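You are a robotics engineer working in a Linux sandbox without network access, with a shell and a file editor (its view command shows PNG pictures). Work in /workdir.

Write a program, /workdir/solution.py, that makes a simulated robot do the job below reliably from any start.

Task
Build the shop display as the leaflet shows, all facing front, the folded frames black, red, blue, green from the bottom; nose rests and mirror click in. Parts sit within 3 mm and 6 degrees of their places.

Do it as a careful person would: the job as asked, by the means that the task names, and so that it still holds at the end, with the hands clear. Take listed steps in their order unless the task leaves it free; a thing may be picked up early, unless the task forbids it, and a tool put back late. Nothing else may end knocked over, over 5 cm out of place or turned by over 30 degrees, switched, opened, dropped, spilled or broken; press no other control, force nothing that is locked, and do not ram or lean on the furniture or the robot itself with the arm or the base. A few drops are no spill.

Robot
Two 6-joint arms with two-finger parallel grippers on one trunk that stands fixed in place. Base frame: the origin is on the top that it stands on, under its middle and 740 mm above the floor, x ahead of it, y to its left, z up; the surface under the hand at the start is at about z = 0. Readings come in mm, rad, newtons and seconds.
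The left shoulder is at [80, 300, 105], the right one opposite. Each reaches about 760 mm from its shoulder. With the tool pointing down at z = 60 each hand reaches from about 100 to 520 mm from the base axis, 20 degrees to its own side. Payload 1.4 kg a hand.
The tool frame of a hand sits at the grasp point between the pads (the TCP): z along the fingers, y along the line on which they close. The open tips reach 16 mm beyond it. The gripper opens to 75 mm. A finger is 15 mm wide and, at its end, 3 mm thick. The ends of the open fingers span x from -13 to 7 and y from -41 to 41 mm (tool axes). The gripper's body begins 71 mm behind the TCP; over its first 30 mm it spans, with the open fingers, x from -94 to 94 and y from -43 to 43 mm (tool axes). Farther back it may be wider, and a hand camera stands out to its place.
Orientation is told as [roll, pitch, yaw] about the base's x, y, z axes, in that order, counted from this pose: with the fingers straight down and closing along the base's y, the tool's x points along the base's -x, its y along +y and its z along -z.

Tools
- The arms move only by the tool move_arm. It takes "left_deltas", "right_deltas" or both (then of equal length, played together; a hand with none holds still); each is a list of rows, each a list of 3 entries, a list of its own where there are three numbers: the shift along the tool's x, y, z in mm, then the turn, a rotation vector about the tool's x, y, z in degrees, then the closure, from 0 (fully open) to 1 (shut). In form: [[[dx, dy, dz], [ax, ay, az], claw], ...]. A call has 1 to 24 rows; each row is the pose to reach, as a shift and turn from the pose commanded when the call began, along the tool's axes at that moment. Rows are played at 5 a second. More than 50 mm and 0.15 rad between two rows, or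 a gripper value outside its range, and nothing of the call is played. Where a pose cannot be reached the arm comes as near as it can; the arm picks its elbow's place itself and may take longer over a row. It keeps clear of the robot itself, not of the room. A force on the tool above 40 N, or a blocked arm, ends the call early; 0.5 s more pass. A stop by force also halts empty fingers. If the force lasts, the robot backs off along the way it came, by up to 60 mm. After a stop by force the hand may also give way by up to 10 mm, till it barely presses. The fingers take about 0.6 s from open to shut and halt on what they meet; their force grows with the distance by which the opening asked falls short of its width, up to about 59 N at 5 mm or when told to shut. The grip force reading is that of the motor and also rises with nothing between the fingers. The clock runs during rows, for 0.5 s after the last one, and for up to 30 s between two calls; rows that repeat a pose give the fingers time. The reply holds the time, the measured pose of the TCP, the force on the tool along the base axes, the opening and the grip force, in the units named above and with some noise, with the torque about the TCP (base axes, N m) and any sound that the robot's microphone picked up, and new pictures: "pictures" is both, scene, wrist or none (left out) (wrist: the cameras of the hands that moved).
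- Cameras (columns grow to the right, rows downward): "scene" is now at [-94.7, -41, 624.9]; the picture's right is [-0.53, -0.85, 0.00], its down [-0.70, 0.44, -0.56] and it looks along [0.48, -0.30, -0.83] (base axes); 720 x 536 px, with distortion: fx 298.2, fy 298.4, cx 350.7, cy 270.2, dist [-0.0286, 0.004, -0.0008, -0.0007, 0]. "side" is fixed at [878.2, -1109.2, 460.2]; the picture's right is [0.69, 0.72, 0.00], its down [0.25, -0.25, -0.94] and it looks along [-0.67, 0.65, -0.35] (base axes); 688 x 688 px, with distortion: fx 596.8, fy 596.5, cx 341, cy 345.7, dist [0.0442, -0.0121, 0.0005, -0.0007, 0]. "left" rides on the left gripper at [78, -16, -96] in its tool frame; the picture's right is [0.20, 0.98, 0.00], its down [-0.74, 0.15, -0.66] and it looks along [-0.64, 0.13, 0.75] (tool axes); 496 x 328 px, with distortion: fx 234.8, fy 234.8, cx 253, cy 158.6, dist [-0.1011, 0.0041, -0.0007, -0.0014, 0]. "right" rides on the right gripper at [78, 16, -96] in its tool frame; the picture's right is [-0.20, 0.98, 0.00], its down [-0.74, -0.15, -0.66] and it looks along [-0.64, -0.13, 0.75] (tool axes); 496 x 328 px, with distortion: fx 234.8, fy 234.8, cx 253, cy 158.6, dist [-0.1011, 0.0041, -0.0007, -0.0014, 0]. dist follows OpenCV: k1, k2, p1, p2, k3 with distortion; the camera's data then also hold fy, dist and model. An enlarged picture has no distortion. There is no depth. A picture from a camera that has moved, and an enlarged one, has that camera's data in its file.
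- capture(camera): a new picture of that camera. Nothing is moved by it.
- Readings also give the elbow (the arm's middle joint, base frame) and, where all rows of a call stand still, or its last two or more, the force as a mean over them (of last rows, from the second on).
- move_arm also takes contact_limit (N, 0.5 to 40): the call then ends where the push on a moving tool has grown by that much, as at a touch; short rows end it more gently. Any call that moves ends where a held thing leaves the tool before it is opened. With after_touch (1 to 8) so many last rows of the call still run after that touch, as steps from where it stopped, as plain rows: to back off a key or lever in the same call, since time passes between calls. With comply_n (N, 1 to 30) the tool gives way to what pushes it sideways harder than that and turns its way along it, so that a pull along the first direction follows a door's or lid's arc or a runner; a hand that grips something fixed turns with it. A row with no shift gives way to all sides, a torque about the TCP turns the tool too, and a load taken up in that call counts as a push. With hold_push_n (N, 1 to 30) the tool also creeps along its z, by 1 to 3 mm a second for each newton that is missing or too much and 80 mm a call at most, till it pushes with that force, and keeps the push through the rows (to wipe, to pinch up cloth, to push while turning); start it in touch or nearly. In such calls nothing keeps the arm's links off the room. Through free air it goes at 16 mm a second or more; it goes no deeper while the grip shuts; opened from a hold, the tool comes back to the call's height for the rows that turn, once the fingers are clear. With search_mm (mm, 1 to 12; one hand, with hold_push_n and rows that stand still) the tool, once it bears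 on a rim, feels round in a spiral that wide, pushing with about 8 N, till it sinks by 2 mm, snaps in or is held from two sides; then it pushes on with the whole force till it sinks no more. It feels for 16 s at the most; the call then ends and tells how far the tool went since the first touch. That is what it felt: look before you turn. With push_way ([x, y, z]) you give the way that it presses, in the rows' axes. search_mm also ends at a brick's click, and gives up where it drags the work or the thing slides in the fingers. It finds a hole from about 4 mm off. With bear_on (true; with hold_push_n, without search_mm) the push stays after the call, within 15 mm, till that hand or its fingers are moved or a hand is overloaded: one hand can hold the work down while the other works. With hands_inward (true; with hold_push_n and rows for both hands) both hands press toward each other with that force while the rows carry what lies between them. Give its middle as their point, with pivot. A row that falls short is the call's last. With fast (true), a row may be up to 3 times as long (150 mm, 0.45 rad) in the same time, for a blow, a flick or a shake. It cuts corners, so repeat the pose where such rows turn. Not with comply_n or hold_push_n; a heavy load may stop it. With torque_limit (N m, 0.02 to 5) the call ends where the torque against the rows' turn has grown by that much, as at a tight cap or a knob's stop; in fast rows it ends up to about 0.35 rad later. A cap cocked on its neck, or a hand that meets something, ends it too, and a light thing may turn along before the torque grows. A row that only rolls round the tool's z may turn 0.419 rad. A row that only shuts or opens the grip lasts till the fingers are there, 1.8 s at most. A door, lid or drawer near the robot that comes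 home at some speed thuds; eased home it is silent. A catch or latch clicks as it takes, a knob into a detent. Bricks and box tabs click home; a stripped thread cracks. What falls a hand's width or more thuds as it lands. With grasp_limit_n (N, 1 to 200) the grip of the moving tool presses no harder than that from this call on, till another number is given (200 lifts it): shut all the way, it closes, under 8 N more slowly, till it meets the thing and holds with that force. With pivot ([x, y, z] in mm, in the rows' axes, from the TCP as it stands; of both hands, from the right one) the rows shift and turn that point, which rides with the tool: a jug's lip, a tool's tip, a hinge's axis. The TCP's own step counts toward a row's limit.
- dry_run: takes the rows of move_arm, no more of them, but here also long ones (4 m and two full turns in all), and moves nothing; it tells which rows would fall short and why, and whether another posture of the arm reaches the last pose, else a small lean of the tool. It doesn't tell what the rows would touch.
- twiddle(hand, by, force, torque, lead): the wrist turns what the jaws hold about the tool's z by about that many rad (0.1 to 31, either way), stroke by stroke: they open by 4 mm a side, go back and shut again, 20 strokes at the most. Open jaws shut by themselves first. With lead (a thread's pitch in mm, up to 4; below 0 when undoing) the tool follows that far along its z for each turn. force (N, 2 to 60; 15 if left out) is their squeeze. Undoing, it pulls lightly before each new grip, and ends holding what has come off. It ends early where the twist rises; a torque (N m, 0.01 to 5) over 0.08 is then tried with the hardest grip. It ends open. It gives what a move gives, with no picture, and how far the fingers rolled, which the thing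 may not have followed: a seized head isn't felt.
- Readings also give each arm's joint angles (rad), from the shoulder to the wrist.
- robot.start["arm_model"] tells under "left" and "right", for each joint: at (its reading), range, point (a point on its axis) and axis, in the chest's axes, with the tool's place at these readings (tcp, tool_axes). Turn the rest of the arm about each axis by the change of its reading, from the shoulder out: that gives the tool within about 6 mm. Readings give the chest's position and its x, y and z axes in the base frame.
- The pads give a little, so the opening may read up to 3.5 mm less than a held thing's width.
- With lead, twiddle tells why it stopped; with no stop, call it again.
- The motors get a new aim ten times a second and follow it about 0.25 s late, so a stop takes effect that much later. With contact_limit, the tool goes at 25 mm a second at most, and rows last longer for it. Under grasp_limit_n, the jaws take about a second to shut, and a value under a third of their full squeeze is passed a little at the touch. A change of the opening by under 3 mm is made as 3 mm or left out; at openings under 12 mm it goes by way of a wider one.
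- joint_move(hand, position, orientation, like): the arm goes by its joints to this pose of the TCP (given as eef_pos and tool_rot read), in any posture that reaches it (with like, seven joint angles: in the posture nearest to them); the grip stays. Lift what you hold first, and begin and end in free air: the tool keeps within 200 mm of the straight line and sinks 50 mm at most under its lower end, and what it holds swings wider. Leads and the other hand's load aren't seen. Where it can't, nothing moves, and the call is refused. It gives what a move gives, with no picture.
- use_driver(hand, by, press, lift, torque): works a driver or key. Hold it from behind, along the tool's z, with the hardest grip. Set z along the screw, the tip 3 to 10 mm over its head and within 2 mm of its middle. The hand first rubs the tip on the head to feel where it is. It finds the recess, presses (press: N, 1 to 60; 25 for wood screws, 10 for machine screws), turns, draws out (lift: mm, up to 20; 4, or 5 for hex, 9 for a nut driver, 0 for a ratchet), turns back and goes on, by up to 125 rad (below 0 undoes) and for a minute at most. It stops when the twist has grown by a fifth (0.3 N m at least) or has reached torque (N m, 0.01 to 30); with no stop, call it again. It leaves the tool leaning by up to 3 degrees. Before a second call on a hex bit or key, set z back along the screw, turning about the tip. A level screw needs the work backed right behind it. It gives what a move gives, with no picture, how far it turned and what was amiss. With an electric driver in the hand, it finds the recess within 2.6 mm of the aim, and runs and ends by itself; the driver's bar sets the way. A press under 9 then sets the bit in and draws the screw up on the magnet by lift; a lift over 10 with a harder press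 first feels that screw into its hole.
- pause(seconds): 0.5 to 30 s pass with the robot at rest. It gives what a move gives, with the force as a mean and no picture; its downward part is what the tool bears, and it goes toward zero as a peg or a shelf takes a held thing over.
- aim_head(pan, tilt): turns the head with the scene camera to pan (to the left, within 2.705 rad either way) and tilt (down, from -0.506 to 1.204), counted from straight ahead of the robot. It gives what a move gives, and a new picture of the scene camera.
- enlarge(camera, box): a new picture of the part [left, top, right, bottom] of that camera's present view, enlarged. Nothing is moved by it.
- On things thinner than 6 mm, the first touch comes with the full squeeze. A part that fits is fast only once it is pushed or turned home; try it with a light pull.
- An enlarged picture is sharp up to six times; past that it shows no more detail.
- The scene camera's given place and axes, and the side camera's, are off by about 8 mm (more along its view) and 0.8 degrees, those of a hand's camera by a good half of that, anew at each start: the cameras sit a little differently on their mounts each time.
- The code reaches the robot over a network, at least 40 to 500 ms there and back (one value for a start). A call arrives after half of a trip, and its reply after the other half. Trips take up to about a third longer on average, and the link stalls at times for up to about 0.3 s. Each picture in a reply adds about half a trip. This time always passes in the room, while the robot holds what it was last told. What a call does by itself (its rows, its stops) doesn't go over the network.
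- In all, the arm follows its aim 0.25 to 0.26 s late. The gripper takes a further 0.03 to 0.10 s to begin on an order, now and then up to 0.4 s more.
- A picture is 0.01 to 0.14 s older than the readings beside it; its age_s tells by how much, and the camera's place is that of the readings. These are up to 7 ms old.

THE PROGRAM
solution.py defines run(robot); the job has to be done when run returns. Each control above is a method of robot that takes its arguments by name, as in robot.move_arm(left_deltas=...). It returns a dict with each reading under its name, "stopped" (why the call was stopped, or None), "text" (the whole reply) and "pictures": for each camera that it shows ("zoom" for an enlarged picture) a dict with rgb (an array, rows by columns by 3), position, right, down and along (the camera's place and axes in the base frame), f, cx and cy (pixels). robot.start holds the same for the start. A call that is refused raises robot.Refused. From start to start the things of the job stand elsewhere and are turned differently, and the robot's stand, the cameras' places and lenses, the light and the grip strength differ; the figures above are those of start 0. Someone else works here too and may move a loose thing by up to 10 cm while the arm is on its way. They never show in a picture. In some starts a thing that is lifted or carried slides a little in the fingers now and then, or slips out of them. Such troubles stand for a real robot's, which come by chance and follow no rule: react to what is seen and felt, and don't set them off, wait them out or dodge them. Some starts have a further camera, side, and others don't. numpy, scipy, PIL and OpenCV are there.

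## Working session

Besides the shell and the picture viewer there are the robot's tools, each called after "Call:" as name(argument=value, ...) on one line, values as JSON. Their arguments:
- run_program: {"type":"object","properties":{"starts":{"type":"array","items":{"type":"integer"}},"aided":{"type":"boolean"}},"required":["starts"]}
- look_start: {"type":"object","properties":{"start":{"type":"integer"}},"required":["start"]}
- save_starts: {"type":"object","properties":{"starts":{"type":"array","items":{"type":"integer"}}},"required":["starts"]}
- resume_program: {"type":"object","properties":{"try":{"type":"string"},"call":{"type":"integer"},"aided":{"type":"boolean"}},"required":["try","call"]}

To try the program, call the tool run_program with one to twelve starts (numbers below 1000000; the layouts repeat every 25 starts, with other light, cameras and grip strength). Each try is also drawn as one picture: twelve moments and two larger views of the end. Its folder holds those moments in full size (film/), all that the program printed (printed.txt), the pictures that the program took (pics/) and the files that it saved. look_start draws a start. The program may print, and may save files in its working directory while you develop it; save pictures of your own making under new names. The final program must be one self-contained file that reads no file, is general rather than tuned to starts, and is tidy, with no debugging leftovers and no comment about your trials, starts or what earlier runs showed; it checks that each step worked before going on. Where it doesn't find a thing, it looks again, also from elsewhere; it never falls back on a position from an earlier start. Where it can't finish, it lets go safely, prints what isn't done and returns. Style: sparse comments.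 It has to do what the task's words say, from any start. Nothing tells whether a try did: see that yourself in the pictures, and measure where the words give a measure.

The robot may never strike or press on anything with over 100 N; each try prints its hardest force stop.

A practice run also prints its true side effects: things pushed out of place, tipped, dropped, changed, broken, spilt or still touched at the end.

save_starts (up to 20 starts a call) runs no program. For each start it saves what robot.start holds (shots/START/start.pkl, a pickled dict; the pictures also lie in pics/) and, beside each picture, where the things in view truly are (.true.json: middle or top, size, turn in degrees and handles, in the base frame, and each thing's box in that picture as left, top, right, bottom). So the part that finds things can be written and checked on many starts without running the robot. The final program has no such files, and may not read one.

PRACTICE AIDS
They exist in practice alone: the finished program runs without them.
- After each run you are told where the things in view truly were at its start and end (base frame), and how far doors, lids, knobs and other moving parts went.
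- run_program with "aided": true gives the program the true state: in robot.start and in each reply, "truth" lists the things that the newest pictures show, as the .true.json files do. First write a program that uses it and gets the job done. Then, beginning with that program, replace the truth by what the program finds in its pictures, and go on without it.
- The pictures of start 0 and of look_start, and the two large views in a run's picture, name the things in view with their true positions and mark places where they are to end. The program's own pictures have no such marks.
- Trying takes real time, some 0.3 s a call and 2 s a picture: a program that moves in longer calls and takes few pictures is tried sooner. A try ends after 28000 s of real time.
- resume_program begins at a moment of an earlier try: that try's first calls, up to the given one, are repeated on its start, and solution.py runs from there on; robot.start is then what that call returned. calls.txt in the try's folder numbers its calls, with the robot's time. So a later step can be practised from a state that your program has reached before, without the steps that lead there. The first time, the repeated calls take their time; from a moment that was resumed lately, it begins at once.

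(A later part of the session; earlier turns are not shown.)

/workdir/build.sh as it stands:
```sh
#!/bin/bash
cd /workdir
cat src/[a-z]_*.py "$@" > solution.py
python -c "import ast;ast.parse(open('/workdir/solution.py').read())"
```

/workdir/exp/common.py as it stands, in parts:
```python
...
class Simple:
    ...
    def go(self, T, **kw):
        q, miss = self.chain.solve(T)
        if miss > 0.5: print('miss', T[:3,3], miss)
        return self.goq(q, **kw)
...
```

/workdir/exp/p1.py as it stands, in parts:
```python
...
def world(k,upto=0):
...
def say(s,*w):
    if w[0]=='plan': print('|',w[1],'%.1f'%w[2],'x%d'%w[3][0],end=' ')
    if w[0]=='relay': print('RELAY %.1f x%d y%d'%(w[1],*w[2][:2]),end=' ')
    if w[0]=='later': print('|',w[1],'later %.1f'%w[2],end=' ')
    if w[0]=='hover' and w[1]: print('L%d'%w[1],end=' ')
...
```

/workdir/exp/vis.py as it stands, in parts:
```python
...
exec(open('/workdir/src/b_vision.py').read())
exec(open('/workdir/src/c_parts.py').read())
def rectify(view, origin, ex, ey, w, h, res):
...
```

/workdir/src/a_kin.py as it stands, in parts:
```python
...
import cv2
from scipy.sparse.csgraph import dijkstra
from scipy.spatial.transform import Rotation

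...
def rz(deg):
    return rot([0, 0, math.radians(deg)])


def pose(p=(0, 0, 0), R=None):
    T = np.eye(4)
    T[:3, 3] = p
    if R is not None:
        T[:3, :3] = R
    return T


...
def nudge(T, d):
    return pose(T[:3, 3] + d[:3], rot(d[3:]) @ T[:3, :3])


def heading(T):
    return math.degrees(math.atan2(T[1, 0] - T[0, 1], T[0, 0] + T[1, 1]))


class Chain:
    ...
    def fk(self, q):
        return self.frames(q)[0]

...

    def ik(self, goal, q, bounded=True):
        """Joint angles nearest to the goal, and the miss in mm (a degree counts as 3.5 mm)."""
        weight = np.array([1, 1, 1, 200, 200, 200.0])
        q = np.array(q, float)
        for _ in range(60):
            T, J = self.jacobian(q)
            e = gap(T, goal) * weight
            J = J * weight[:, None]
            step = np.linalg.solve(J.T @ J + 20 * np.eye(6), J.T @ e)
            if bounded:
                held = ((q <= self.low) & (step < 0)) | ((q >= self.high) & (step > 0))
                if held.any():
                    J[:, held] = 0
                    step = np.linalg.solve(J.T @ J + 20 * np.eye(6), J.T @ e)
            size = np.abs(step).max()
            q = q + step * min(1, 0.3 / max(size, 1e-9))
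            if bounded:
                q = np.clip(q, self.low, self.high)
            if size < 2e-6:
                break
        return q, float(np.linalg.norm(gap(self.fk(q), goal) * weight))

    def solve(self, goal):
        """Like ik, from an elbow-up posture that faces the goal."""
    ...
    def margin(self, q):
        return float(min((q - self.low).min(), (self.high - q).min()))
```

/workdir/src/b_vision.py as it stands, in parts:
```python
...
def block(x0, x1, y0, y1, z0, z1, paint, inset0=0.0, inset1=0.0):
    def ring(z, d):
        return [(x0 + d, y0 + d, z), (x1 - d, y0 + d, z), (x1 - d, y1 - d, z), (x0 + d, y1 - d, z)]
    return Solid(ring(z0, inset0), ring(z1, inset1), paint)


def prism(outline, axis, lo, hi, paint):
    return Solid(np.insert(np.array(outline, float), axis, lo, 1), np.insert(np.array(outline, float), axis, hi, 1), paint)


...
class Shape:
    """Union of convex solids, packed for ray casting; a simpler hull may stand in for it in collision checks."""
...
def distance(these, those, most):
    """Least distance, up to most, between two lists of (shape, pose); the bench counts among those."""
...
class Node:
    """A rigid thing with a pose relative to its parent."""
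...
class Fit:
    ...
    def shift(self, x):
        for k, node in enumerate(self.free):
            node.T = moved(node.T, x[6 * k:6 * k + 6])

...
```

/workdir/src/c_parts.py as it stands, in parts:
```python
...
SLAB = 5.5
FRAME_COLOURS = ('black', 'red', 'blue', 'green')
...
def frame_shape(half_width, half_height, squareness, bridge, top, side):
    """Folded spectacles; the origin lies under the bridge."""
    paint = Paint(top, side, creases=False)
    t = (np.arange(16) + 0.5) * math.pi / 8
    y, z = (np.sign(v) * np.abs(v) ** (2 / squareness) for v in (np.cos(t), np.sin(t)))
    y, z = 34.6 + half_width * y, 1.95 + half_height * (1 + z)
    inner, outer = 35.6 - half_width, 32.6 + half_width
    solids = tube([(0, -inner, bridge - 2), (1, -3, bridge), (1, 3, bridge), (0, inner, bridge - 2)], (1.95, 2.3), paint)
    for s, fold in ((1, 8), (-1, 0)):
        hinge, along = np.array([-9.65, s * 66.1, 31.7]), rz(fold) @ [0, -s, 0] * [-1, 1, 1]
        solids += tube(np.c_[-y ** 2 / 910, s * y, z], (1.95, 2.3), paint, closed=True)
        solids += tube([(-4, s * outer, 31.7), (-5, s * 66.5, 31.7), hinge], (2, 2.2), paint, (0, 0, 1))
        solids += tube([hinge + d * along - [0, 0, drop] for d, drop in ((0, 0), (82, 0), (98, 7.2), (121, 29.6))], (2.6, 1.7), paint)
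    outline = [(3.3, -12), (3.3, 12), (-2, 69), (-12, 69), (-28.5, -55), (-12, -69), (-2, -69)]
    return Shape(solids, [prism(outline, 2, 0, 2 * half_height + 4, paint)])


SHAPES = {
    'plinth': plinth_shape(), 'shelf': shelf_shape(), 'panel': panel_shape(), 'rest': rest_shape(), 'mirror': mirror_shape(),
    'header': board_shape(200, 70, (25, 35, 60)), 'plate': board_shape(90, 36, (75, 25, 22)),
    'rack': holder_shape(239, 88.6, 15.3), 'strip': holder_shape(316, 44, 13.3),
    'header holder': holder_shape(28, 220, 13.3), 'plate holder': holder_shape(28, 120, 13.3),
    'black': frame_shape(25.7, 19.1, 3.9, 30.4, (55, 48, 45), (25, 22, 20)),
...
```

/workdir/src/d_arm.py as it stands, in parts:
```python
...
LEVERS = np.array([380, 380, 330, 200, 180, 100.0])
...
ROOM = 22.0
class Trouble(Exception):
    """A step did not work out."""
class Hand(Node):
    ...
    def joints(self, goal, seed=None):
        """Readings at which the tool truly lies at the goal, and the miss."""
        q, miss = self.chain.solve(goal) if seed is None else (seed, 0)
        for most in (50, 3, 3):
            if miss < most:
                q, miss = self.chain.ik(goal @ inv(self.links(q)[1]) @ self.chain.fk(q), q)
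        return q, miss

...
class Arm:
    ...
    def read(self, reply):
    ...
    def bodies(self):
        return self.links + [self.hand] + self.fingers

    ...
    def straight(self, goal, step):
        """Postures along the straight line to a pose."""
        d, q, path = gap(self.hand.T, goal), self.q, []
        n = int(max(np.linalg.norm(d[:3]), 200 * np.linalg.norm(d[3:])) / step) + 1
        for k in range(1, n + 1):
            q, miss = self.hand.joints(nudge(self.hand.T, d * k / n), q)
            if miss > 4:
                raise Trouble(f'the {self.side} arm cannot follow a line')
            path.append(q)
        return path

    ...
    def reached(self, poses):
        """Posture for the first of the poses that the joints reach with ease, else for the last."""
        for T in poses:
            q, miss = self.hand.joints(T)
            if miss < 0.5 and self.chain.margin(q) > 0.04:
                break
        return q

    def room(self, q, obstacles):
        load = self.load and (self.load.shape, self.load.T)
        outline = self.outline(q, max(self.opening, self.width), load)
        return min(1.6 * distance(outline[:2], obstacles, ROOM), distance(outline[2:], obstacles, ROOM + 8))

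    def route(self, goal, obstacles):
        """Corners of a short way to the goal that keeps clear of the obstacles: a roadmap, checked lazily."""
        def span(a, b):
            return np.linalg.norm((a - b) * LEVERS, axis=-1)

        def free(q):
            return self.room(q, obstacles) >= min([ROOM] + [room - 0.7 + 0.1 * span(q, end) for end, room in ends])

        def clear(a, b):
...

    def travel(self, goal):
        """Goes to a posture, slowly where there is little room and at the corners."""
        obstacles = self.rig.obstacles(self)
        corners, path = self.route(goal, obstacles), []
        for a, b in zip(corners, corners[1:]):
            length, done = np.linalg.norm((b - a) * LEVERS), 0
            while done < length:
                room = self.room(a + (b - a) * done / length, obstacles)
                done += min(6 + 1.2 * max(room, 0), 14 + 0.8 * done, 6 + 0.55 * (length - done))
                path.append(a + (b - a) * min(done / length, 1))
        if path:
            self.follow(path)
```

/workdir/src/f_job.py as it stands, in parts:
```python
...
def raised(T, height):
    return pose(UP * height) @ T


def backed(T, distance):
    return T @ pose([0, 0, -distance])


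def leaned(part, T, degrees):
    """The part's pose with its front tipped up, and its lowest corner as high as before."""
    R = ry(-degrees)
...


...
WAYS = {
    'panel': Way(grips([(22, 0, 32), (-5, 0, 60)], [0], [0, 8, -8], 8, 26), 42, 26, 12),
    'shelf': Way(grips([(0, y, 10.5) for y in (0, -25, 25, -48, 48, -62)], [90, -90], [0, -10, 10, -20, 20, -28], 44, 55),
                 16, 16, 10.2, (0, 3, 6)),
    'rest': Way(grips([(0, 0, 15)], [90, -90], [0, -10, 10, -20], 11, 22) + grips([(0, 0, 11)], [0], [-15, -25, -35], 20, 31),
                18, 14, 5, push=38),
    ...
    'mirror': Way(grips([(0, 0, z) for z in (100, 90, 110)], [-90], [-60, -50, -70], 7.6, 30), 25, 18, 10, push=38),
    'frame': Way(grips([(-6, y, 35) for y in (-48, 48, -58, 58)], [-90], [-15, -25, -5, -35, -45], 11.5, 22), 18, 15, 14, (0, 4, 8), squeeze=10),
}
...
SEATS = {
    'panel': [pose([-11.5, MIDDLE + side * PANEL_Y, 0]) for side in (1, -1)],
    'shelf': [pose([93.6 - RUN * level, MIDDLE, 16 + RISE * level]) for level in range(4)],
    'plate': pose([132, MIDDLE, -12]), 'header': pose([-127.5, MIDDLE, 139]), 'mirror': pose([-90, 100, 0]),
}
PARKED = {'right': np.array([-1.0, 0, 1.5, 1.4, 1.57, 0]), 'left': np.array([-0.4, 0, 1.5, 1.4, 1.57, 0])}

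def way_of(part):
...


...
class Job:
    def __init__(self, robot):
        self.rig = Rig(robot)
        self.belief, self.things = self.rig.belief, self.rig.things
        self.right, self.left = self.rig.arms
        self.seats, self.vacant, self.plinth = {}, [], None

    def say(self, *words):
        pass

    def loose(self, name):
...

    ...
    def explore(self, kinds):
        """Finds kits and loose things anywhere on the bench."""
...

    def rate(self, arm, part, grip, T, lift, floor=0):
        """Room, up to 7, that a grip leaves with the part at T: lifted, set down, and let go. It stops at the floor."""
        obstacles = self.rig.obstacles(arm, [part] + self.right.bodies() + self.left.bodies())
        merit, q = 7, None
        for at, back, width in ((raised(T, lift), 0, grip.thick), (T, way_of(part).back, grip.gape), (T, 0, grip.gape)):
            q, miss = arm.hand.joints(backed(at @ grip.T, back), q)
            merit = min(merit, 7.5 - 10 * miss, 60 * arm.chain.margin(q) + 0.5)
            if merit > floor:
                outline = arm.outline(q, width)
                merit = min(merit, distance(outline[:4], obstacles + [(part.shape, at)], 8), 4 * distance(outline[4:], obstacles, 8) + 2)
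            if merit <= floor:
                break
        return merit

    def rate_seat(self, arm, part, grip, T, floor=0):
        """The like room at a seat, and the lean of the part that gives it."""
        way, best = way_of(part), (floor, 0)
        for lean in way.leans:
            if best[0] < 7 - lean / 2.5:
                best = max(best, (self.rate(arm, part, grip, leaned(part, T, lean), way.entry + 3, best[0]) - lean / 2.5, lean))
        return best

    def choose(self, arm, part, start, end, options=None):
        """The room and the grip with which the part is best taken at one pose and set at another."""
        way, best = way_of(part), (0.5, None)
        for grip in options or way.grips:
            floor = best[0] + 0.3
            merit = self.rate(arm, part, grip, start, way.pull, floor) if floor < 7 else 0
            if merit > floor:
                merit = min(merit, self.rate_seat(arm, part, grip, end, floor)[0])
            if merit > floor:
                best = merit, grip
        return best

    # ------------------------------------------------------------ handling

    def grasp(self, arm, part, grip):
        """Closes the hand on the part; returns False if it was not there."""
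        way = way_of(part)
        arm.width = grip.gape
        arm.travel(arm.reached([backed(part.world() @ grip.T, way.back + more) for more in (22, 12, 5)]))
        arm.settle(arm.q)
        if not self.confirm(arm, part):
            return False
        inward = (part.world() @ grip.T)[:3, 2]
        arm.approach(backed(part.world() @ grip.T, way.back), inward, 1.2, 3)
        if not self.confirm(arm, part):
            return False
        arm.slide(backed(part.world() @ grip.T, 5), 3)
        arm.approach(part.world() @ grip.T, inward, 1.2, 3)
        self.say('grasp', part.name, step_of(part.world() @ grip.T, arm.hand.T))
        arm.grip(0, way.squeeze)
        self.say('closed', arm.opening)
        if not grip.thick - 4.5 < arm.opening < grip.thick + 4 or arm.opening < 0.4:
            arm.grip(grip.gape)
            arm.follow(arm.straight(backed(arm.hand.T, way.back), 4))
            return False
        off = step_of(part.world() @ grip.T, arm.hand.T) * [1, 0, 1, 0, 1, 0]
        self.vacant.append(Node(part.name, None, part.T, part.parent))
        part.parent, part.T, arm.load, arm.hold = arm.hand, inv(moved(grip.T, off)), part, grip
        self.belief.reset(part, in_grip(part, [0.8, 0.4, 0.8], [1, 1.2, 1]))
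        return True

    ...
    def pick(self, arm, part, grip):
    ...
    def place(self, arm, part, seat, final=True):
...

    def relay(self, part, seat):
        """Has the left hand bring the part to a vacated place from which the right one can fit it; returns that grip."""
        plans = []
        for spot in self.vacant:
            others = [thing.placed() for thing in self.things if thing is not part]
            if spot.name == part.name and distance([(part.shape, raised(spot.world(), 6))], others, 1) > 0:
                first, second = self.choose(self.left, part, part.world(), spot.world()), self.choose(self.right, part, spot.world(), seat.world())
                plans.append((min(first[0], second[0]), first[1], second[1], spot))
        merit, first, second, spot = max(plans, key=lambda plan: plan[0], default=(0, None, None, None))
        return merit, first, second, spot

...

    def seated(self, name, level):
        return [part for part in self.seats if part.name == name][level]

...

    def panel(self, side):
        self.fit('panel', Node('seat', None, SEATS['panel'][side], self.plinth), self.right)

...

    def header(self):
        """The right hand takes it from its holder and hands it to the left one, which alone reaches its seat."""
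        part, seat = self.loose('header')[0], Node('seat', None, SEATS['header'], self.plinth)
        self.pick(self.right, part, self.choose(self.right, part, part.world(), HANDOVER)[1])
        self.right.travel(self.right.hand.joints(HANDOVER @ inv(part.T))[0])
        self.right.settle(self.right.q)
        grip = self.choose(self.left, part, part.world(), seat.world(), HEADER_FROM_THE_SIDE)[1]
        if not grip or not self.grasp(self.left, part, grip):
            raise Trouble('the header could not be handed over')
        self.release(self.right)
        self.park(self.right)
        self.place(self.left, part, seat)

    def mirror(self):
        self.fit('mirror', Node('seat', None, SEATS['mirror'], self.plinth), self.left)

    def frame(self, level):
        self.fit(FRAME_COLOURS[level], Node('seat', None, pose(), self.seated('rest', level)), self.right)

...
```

```bash
cd /workdir && python - <<'E'
s=open('/workdir/src/a_kin.py').read()
s=s.replace('''        """Joint angles nearest to the goal, and the miss in mm (a degree counts as 3.5 mm)."""
        weight = np.array([1, 1, 1, 200, 200, 200.0])''','''        """Joint angles nearest to the goal, and the miss in mm (a degree counts as one)."""
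        weight = np.array([1, 1, 1, 57, 57, 57.0])''')
s=s.replace("def ik(self, goal, q, bounded=True):","def ik(self, goal, q):")
s=s.replace('''            step = np.linalg.solve(J.T @ J + 20 * np.eye(6), J.T @ e)
            if bounded:
                held = ((q <= self.low) & (step < 0)) | ((q >= self.high) & (step > 0))
                if held.any():
                    J[:, held] = 0
                    step = np.linalg.solve(J.T @ J + 20 * np.eye(6), J.T @ e)
            size = np.abs(step).max()
            q = q + step * min(1, 0.3 / max(size, 1e-9))
            if bounded:
                q = np.clip(q, self.low, self.high)
            if size < 2e-6:
''','''            step = np.linalg.solve(J.T @ J + 20 * np.eye(6), J.T @ e)
            held = ((q <= self.low) & (step < 0)) | ((q >= self.high) & (step > 0))
            if held.any():
                J[:, held] = 0
                step = np.linalg.solve(J.T @ J + 20 * np.eye(6), J.T @ e)
            size = np.abs(step).max()
            q = np.clip(q + step * min(1, 0.3 / max(size, 1e-9)), self.low, self.high)
            if size < 1e-5:
''').replace("for _ in range(60):","for _ in range(30):")
s=s.replace("from scipy.sparse.csgraph import dijkstra\n","")
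open('/workdir/src/a_kin.py','w').write(s)

s=open('/workdir/src/d_arm.py').read()
a=s.index("    def route(self"); b=s.index("    def travel(self")
s=s[:a]+'''    def route(self, goal, obstacles, room):
        """Corners of a way to the goal with that much room, but for its ends: two trees grown till they meet."""
        def span(a, b):
            return np.linalg.norm((a - b) * LEVERS, axis=-1)

        def reach(a, b):
            """The farthest posture toward b that is come to freely."""
            done, length = 0, span(a, b)
            while done < length:
                q = a + (b - a) * done / length
                spare = self.room(q, obstacles) - min([room] + [there - 0.7 + 0.06 * span(q, end) for end, there in ends])
                if spare < 0:
                    return a + (b - a) * max(done - 20, 0) / length
                done += 7 + spare
            return b

        ends = [(q, self.room(q, obstacles)) for q in (self.q, goal)]
        if ends[1][1] < 0:
            raise Trouble(f'no room for the {self.side} arm where it is to go')
        trees, rng = [[[q]] for q in (self.q, goal)], np.random.default_rng(0)
        low, high = np.maximum(self.chain.low, [-3, -1.2, 0.2, -1, 0.4, -3]) + 0.03, np.minimum(self.chain.high, [3, 2, 2.7, 2, 2.7, 3]) - 0.03
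        for k in range(260):
            home, away = trees[k % 2], trees[1 - k % 2]
            q = root = home[0][0]
            if 0 < k < 13:
                T = self.chain.fk(root)
                back, up, ahead = ((0, 40, 0), (50, 0, 0), (0, 90, 0), (40, 40, 60), (0, 160, 0), (60, 0, 130))[(k - 1) // 2]
                q = np.clip(self.chain.ik(nudge(T, np.r_[[ahead, 0, up] - back * T[:3, 2], 0, 0, 0]), root)[0], low, high)
            elif k:
                q = root + (away[0][0] - root) * rng.uniform(0, 1) ** 2
                q = np.clip(q + rng.uniform(0.2, 1.3) * rng.normal([0, -0.2, 0, 0.15, 0, 0], [0.25, 0.3, 0.35, 0.3, 0.2, 0.2]), low, high)
            branch = min(home, key=lambda branch: span(branch[-1], q))
            q = reach(branch[-1], q)
            if k and span(q, branch[-1]) < 5:
                continue
            home.append(branch + [q])
            other = min(away, key=lambda branch: span(branch[-1], q))
            if reach(other[-1], q) is q:
                corners = (home[-1] + other[::-1])[::-1 if k % 2 else 1]
                way = [0]
                while way[-1] < len(corners) - 1:
                    later = range(len(corners) - 1, way[-1] + 1, -1)
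                    way.append(next((j for j in later if reach(corners[way[-1]], corners[j]) is corners[j]), way[-1] + 1))
                return [corners[j] for j in way]
        if room < 9:
            raise Trouble(f'no clear way for the {self.side} arm')
        return self.route(goal, obstacles, 0.6 * room)

'''+s[b:]
s=s.replace("self.route(goal, obstacles), []","self.route(goal, obstacles, ROOM), []")
s=s.replace("return min(1.6 * distance(outline[:2], obstacles, ROOM), distance(outline[2:], obstacles, ROOM + 8))","return min(1.6 * distance(outline[:2], obstacles, ROOM + 3), distance(outline[2:], obstacles, ROOM + 18))")
s=s.replace("if miss > 4:","if miss > 6:")
s=s.replace("if miss < 0.5 and self.chain.margin(q) > 0.04:","if miss < 0.5 and self.chain.margin(q) > 0.03:")
open('/workdir/src/d_arm.py','w').write(s)

s=open('/workdir/src/f_job.py').read()
s=s.replace("18, 15, 14, (0, 4, 8), squeeze=10)","18, 12, 7, (0, 3, 6), squeeze=10)")
a=s.index("    def rate(self"); b=s.index("    # ------------------------------------------------------------ handling")
s=s[:a]+'''    def rate(self, arm, part, grip, T, lift, floor=0):
        """Room, up to 7, that a grip leaves with the part at T: lifted, set down, and let go. It stops at the floor."""
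        obstacles = self.rig.obstacles(arm, [part] + self.right.bodies() + self.left.bodies())
        merit, q = 7, None
        for at, back, width in ((raised(T, lift), 0, grip.thick), (T, 0, grip.gape), (T, way_of(part).back, grip.gape)):
            q, miss = arm.hand.joints(backed(at @ grip.T, back), q)
            merit = min(merit, 7.5 - miss if back else 120 * arm.chain.margin(q) + 0.5 - 10 * miss)
            if merit > floor:
                outline = arm.outline(q, width)
                merit = min(merit, distance(outline[:4], obstacles + [(part.shape, at)], 8), 4 * distance(outline[4:], obstacles, 8) + 2)
            if merit <= floor:
                break
        return merit

    def rate_seat(self, arm, part, grip, T):
        """The like room at a seat, and the lean of the part that gives it."""
        way, key = way_of(part), (arm, len(self.things), grip.T.tobytes(), T.tobytes())
        if key not in self.rated:
            best = 0, 0
            for lean in way.leans:
                if best[0] < 7 - lean / 3:
                    best = max(best, (self.rate(arm, part, grip, leaned(part, T, lean), way.entry + 2.5, best[0]) - lean / 3, lean))
            self.rated[key] = best
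        return self.rated[key]

    def choose(self, arm, part, start, end, options=None):
        """The room and the grip with which the part is best taken at one pose and set at another."""
        way, best = way_of(part), (0.5, None)
        for grip in options or way.grips:
            floor = best[0] + 0.3
            merit = self.rate_seat(arm, part, grip, end)[0] if floor < 7 else 0
            if merit > floor:
                merit = min(merit, self.rate(arm, part, grip, start, way.pull, floor))
            if merit > floor:
                best = merit, grip
        return best

    def spots(self, part):
        """Free places where the part may be set down for a while."""
        spots = self.holes if part.name == 'rest' else [Node('spot', None, pose([x, y, 0], rz(yaw))) for x, y, yaw in SPOTS[way_of(part)]]
        others = [(thing.shape, raised(thing.world(), 20)) for thing in self.things if thing is not part and thing.name != 'strip']
        others += [(thing.shape, raised(thing.world(), 20)) for thing in self.loose('strip') if part.name != 'rest']
        return [spot for spot in spots if distance([(part.shape, raised(spot.world(), 20))], others, 14) > 13]

    def detour(self, part, rating, floor):
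        """The room, hand, grip and spot for moving the part to where the rating is better than the floor."""
        best = floor, None, None, None
        for spot in self.spots(part):
            there = rating(spot.world()) if best[0] < 5 else 0
            for arm in self.rig.arms:
                if there > best[0] + 0.3:
                    merit, grip = self.choose(arm, part, part.world(), spot.world())
                    best = max(best, (min(merit, there), arm, grip, spot), key=lambda plan: plan[0])
        return best

'''+s[b:]
a=s.index("    def relay(self"); b=s.index("    def seated(self")
s=s[:a]+'''    def shift(self, part, rating, floor):
        """Moves the part to a spot with a better rating, if there is one."""
        merit, arm, grip, spot = self.detour(part, rating, floor)
        if arm:
            self.say('relay', merit, spot.world()[:3, 3], heading(spot.world()))
            self.pick(arm, part, grip)
            self.place(arm, part, spot, final=False)
        return bool(arm)

    def fit(self, arm, parts, seat):
        """Fits the first of the parts for which there is room; if need be, one is moved to a better place first."""
        def rating(part, T):
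            return self.choose(arm, part, T, seat.world())[0]

        merits = []
        while len(merits) < len(parts) and max(merits, default=0) < 5:
            merits.append(rating(parts[len(merits)], parts[len(merits)].world()))
        part = parts[int(np.argmax(merits))]
        self.say('plan', part.name, max(merits), part.world()[:3, 3])
        if max(merits) < 4 and part.name in ('shelf', 'rest'):
            self.shift(part, lambda T: rating(part, T), max(merits) + 1)
        self.pick(arm, part, self.choose(arm, part, part.world(), seat.world())[1])
        self.place(arm, part, seat)

    def queue(self, name, top):
        """The loose parts of that name, the farthest first, but for the one that is best kept for the top seat."""
        parts = sorted(self.loose(name), key=lambda part: -part.world()[0, 3])
        if name not in self.spare:
            self.spare[name] = max(parts[::-1], key=lambda part: self.choose(self.right, part, part.world(), top)[0])
        others = [part for part in parts if part is not self.spare[name]]
        return others if others and (name == 'shelf' or self.holes) else others + [self.spare[name]]

'''+s[b:]
a=s.index("    def panel(self"); b=s.index("    def header(self")
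s=s[:a]+'''    def seat(self, T, parent=None):
        return Node('seat', None, T, parent or self.plinth)

    def panel(self, side):
        self.fit(self.right, self.loose('panel'), self.seat(SEATS['panel'][side]))

    def frames(self):
        self.explore(FRAME_COLOURS)

    def shelf(self, level):
        self.fit(self.right, self.queue('shelf', self.plinth.world() @ SEATS['shelf'][-1]), self.seat(SEATS['shelf'][level]))

    def rest(self, level):
        top = self.seated('shelf', -1).world() @ SEATS['rest']
        self.fit(self.right, self.queue('rest', top), self.seat(SEATS['rest'], self.seated('shelf', level)))

    def plate(self):
        self.fit(self.right, self.loose('plate'), self.seat(SEATS['plate']))

    def stage(self, level):
        """Brings a frame that the header would put out of reach to the free bench on the other side."""
        part, seat = self.loose(FRAME_COLOURS[level])[0], self.seated('rest', level).world()

        def rating(T):
            self.things += [Node(name, SHAPES[name], SEATS[name], self.plinth) for name in ('header', 'mirror')]
            merit = self.choose(self.right, part, T, seat)[0]
            del self.things[-2:]
            return merit

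        merit = rating(part.world())
        self.say('later', part.name, merit)
        if merit < 4:
            self.shift(part, rating, merit + 1)

'''+s[b:]
s=s.replace("Node('seat', None, SEATS['header'], self.plinth)","self.seat(SEATS['header'])")
s=s.replace("self.fit('mirror', Node('seat', None, SEATS['mirror'], self.plinth), self.left)","self.fit(self.left, self.loose('mirror'), self.seat(SEATS['mirror']))")
s=s.replace("self.fit(FRAME_COLOURS[level], Node('seat', None, pose(), self.seated('rest', level)), self.right)","self.fit(self.right, self.loose(FRAME_COLOURS[level]), self.seat(pose(), self.seated('rest', level)))")
s=s.replace("    'plate': pose([132,","    'rest': pose([12, 0, SLAB]), 'plate': pose([132,")
s=s.replace("PARKED = {","""SPOTS = {WAYS['shelf']: [(x, -55, yaw) for yaw in (0, 40) for x in (235, 205, 265)],
         WAYS['frame']: [(x, y, 90) for x in (215, 245) for y in range(-130, 41, 17)]}
PARKED = {""")
s=s.replace("self.seats, self.vacant, self.plinth = {}, [], None","self.seats, self.rated, self.spare, self.holes, self.plinth = {}, {}, {}, [], None")
s=s.replace("""        self.vacant.append(Node(part.name, None, part.T, part.parent))
""","""        if part.name == 'rest':
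            self.holes.append(Node('hole', None, part.T, part.parent))
""")
s=s.replace("""        arm.width = grip.gape
        arm.travel(""","""        if arm.opening > grip.gape + 4:
            arm.grip(grip.gape)
        arm.width = grip.gape
        arm.travel(""")
open('/workdir/src/f_job.py','w').write(s)
E
cd exp; sed -i "s/print('RELAY %.1f x%d y%d'%(w\[1\],\*w\[2\]\[:2\])/print('RELAY %.1f x%d y%d w%d'%(w[1],*w[2][:2],w[3])/" p1.py; (python p1.py 0 > /tmp/a.txt 2>&1 &  python p1.py 9 > /tmp/b.txt 2>&1; wait); cat /tmp/a.txt /tmp/b.txt
```

```text
0 [ 316. -324.] 0
| panel 7.0 x283 r(22,0,32)w0t0 | panel 7.0 x283 r(22,0,32)w0t0 | shelf 7.0 x400 r(0,0,10)w90t0 | shelf 7.0 x336 r(0,0,10)w90t0 | shelf 7.0 x274 r(0,0,10)w90t0 | shelf 7.0 x193 r(0,-48,10)w90t10 | rest 6.6 x400 r(0,0,15)w90t-20 | rest 7.0 x270 r(0,0,15)w90t0 | rest 7.0 x205 r(0,0,15)w90t0 | rest 6.2 x335 r(0,0,11)w0t-25 | plate 7.0 x115 r(0,0,29)w-90t0 | black later 7.0 | red later 4.3 | blue later 7.0 | green later 4.4 r(0,-60,60)w90t-20 l(0,75,58)w-90t-65 | mirror 7.0 x140 l(0,0,100)w-90t-60 | black 7.0 x279 r(-6,-48,35)w-90t-15 | red 4.3 x438 r(-6,58,35)w-90t-35 
   !! no room for the right arm where it is to go
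        [-0.51  0.51  1.49  0.77  2.09  0.93] m0.76(J4) upper-header:5.5 load-bench:12.0 hand-black:12.1
        [0.27 0.19 1.63 1.5  2.16 1.9 ] m0.04(J4) load-rest:-5.8 load-shelf:7.3 load-panel:10.0 load-panel:10.0
| blue 7.0 x231 r(-6,-48,35)w-90t-15 | green 4.4 x366 r(-6,-58,35)w-90t-45 
   !! no room for the right arm where it is to go
        [-0.91  0.7   1.3   0.43  1.98  0.44] m1.10(J4) upper-header:6.3 load-bench:12.0 upper-panel:21.4
        [-0.03 -0.34  1.93  1.51  2.36  1.53] m0.02(J4) load-rest:-5.8 load-shelf:7.3 hand-header:8.0 load-panel:10.0

  15s
9 [ 266. -331.] -1
| panel 7.0 x283 r(22,0,32)w0t0 | panel 7.0 x283 r(22,0,32)w0t0 | shelf 7.0 x329 r(0,-62,10)w-90t10 | shelf 7.0 x256 r(0,0,10)w90t-10 | shelf 0.5 x410 RELAY 7.0 x265 y-55 w0 l(0,25,10)w-90t-10 r(0,-25,10)w90t-10 | shelf 6.0 x188 r(0,-62,10)w90t20 L3 | rest 5.8 x270 r(0,0,15)w90t0 | rest 7.0 x205 r(0,0,15)w90t0 | rest 0.5 x400 RELAY 5.8 x270 y95 w0 l(0,0,15)w-90t0 r(0,0,15)w90t0 | rest 2.9 x335 r(0,0,11)w0t-35 | plate 7.0 x115 r(0,0,29)w-90t0 | black later 0.5 RELAY 6.0 x215 y-130 w90 r(-6,48,35)w-90t-15 | red later 0.5 RELAY 7.0 x215 y-79 w90 r(-6,48,35)w-90t-35 | blue later 7.0 | green later 0.5 RELAY 7.0 x215 y-28 w90 r(-6,48,35)w-90t-15 r(0,-75,60)w90t-20 l(0,75,58)w-90t-65 | mirror 7.0 x140 l(0,0,100)w-90t-60 | black 6.0 x215 r(-6,-48,35)w-90t-15 L3 | red 7.0 x215 r(-6,-48,35)w-90t-15 | blue 7.0 x189 r(-6,-48,35)w-90t-25 | green 7.0 x215 r(-6,-58,35)w-90t-25 
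  38s
```

```bash
cd /workdir && python - <<'E'
s=open('/workdir/src/c_parts.py').read()
s=s.replace("""    outline = [(3.3, -12), (3.3, 12), (-2, 69), (-12, 69), (-28.5, -55), (-12, -69), (-2, -69)]
    return Shape(solids, [prism(outline, 2, 0, 2 * half_height + 4, paint)])""","""    halves = [(3.3, 13), (-2, 69), (-12, 69), (-19, 13)], [(3.3, -13), (-23, -13), (-28.5, -55), (-12, -69), (-2, -69)]
    return Shape(solids, [prism(half, 2, 0, 2 * half_height + 4, paint) for half in halves] + [block(-23, 3.3, -13, 13, 19, 36, paint)])""")
open('/workdir/src/c_parts.py','w').write(s)
s=open('/workdir/src/f_job.py').read()
s=s.replace("""        if merit < 4:
            self.shift(part, rating, merit + 1)""","""        if merit < 6:
            self.shift(part, rating, merit + 0.7)""")
open('/workdir/src/f_job.py','w').write(s)
E
echo '{"stop":8}' > dev.json; ./build.sh exp/dev.py
```

```text
(no output)
```

Call:
run_program(starts=[0], aided=true)

```text
start 0: the program ran to its end; ended at 517 s after 271 calls; force stops 0; side effects: cd rest3 is still touched; picture: runs/010_start0/film.png
truly, at the start (base frame, mm): display plinth middle [316.0, -324.0, 10.0], turned 90.0 degrees; stepped side panel middle [283.0, -558.0, 91.0], turned 90.0 degrees; stepped side panel middle [283.0, -502.0, 91.0], turned 90.0 degrees; display shelf middle [400.0, -73.0, 6.0], turned 90.0 degrees; new square frame middle [275.0, -717.0, 21.0], turned 95.0 degrees; display shelf middle [336.0, -60.0, 6.0], turned 90.0 degrees; new oval frame middle [434.0, -629.0, 20.0], turned 92.0 degrees; display shelf middle [274.0, -72.0, 6.0], turned 89.0 degrees; new round frame middle [227.0, -694.0, 23.0], turned 79.0 degrees; display shelf middle [193.0, -58.0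, 6.0], turned 88.0 degrees; new square frame middle [362.0, -717.0, 21.0], turned 94.0 degrees; header board middle [115.0, -65.0, 38.0], turned 90.0 degrees; name plate middle [115.0, -685.0, 21.0], turned 90.0 degrees; nose rest middle [205.0, 95.0, 20.0], turned 90.0 degrees; nose rest middle [270.0, 95.0, 20.0], turned 90.0 degrees; nose rest middle [335.0, 95.0, 20.0], turned 90.0 degrees
truly, at the end (base frame, mm): display plinth middle [316.0, -324.0, 10.0], turned 90.0 degrees; stepped side panel middle [304.0, -422.0, 95.0], turned 89.0 degrees; stepped side panel middle [305.0, -256.0, 95.0], turned 90.0 degrees; display shelf middle [410.0, -340.0, 42.0], turned 90.0 degrees; new square frame middle [275.0, -717.0, 21.0], turned 95.0 degrees; display shelf middle [352.0, -339.0, 72.0], turned 90.0 degrees; new oval frame middle [434.0, -629.0, 20.0], turned 92.0 degrees; display shelf middle [294.0, -340.0, 102.0], turned 90.0 degrees; new round frame middle [227.0, -694.0, 23.0], turned 79.0 degrees; display shelf middle [236.0, -339.0, 132.0], turned 90.0 degrees; new square frame middle [362.0, -717.0, 21.0], turned 94.0 degrees; header board middle [115.0, -65.0, 38.0], turned 90.0 degrees; name plate middle [115.0, -685.0, 21.0], turned 90.0 degrees; nose rest middle [205.0, 95.0, 20.0], turned 90.0 degrees; nose rest middle [270.0, 95.0, 20.0], turned 90.0 degrees; nose rest middle [335.0, 95.0, 20.0], turned 90.0 degrees
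failed
```

```bash
cd /workdir && ls && ls runs/010_start0 | head -80 && tail -60 runs/010_start0/say.txt
```

```text
build.sh
dev.json
exp
old
pics
runs
shots
solution.py
src
start0
tmp
calls.txt
ckpt_00_call0.pkl
ckpt_01_call18.pkl
ckpt_02_call55.pkl
ckpt_03_call83.pkl
ckpt_04_call123.pkl
ckpt_05_call161.pkl
ckpt_06_call195.pkl
ckpt_07_call233.pkl
end.pkl
film
film.png
log.pkl
look_0000.jpg
look_0007.jpg
look_0010.jpg
look_0015.jpg
look_0018.jpg
look_0023.jpg
look_0026.jpg
look_0032.jpg
look_0036.jpg
look_0043.jpg
look_0048.jpg
look_0055.jpg
look_0059.jpg
look_0062.jpg
look_0068.jpg
look_0072.jpg
look_0076.jpg
look_0083.jpg
look_0088.jpg
look_0093.jpg
look_0099.jpg
look_0103.jpg
look_0109.jpg
look_0116.jpg
look_0123.jpg
look_0127.jpg
look_0132.jpg
look_0138.jpg
look_0142.jpg
look_0147.jpg
look_0154.jpg
look_0161.jpg
look_0165.jpg
look_0169.jpg
look_0176.jpg
look_0181.jpg
look_0185.jpg
look_0188.jpg
look_0195.jpg
look_0199.jpg
look_0203.jpg
look_0209.jpg
look_0214.jpg
look_0221.jpg
look_0226.jpg
look_0233.jpg
look_0240.jpg
look_0246.jpg
look_0255.jpg
look_0261.jpg
look_0268.jpg
look_0271.jpg
pics
printed.txt
say.txt
solution.py
173 closed 43.50
176   look 0.4s strip:55/69 plinth:75/54 shelf:77/512 shelf:89/362 header:89/56 mirror:84/16 header:43/80
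176 held [-0.0 -0.1 -0.4 | 0.2 -0.2 0.0]
181   look 1.0s plinth:65/123 rack:37/30 panel:78/255 panel:83/90 shelf:92/148 shelf:85/343 shelf:83/133
185   look 0.9s plinth:71/128 rack:43/37 panel:74/249 panel:79/78 shelf:92/148 shelf:89/337 shelf:82/131
185 hover 0 1.21 [-0.8 -0.2 -0.5 | 0.1 0.2 -0.2] [0.27 0.24 0.27]
188   look 0.9s plinth:67/128 rack:95/37 panel:72/246 panel:80/76 shelf:93/148 shelf:88/339 shelf:82/129
188 hover 0 0.38 [0.0 -0.3 -0.3 | 0.1 0.0 0.1] [0.25 0.24 0.25]
189 lowered 6.20 [-0.6 -0.1 7.3 | -0.1 0.1 -0.2] [ 0.8 -0.7  0.7]
190 lowered -1 [-0.6 -0.6 0.9 | -0.0 0.1 -0.2] [ 0.2 -0.3  1.6]
195   look 1.0s plinth:59/141 rack:49/39 panel:79/275 panel:84/95 shelf:92/146 shelf:86/298 shelf:83/165
195 seated shelf [-0.3 -0.0 0.7 | -0.0 -0.2 0.1] 0.87
195 == 6 shelf 3
195 plan shelf 7.00 [199.17 -59.96   0.16]
199   look 0.3s strip:50/51 plinth:75/45 shelf:91/373 header:57/154 header:84/232
203   look 0.3s strip:84/46 plinth:75/40 shelf:85/332 header:58/154 header:64/259
205 grasp shelf [0.7 -0.0 0.7 | -0.1 0.1 0.0]
206 closed 43.50
209   look 0.6s strip:84/52 plinth:75/43 shelf:82/315 header:57/150 header:19/262
209 held [-0.2 0.7 0.7 | 0.2 0.4 0.2]
214   look 1.0s plinth:79/77 rack:39/86 panel:66/145 panel:87/171 shelf:90/88 shelf:88/304 shelf:85/164 shelf:81/118
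221   look 1.1s plinth:78/79 rack:41/81 panel:69/156 panel:82/185 shelf:90/85 shelf:84/304 shelf:89/148 shelf:92/123
221 hover 0 1.03 [-1.0 -0.1 -0.5 | -0.0 -0.1 0.0] [0.27 0.28 0.32]
226   look 1.1s plinth:76/76 rack:40/82 panel:67/155 panel:82/181 shelf:87/85 shelf:92/303 shelf:87/145 shelf:88/123
226 hover 0 0.58 [0.2 -0.4 -0.8 | -0.1 0.0 -0.1] [0.25 0.28 0.3 ]
227 lowered 6.20 [-0.4 0.2 7.1 | 0.1 -0.4 0.0] [2.  1.3 0.4]
228 lowered -1 [-0.1 0.2 -0.2 | -0.1 0.4 0.2] [-1.3 -0.5  4. ]
233   look 1.2s plinth:53/95 rack:69/78 panel:72/197 panel:81/201 shelf:91/95 shelf:86/312 shelf:87/195 shelf:94/126
233 seated shelf [-0.3 -0.2 0.2 | 0.0 -0.3 0.2] 0.87
233 == 7 rest 0
233 plan rest 6.60 [410.22  88.93  13.35]
240   look 0.2s strip:98/505 rest:89/34 rest:78/63 rest:87/75
246   look 0.2s strip:98/515 rest:95/35 rest:75/61 rest:81/71
250 grasp rest [2.6 0.5 3.3 | -0.3 0.5 0.4]
251 closed 10.30
255   look 0.2s strip:98/406 rest:94/27 rest:80/57 rest:87/44
255 held [0.1 1.4 3.7 | 0.3 -0.0 -0.3]
261   look 0.8s rest:56/33 plinth:57/285 panel:64/209 panel:94/45 shelf:73/493 shelf:89/171 shelf:87/371 shelf:91/700
268   look 0.9s rest:35/36 plinth:62/337 panel:73/223 panel:92/63 shelf:63/541 shelf:85/202 shelf:82/365 shelf:90/638
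271   look 0.9s rest:44/30 plinth:60/298 panel:72/221 panel:92/65 shelf:64/537 shelf:84/200 shelf:82/366 shelf:88/636
271 Traceback (most recent call last):
  File "solution.py", line 1798, in run
    getattr(job, step[0])(*step[1:])
    ~~~~~~~~~~~~~~~~~~~~~^^^^^^^^^^^
  File "solution.py", line 1670, in rest
    self.fit(self.right, self.queue('rest', top), self.seat(SEATS['rest'], self.seated('shelf', level)))
    ~~~~~~~~^^^^^^^^^^^^^^^^^^^^^^^^^^^^^^^^^^^^^^^^^^^^^^^^^^^^^^^^^^^^^^^^^^^^^^^^^^^^^^^^^^^^^^^^^^^^
  File "solution.py", line 1631, in fit
    self.place(arm, part, seat)
    ~~~~~~~~~~^^^^^^^^^^^^^^^^^
  File "solution.py", line 1597, in place
    self.insert(arm, part, seat)
    ~~~~~~~~~~~^^^^^^^^^^^^^^^^^
  File "solution.py", line 1567, in insert
    look()
    ~~~~^^
  File "solution.py", line 1559, in look
    raise Trouble(f'lost sight of the {part.name}')
<run_path>.Trouble: lost sight of the rest
```

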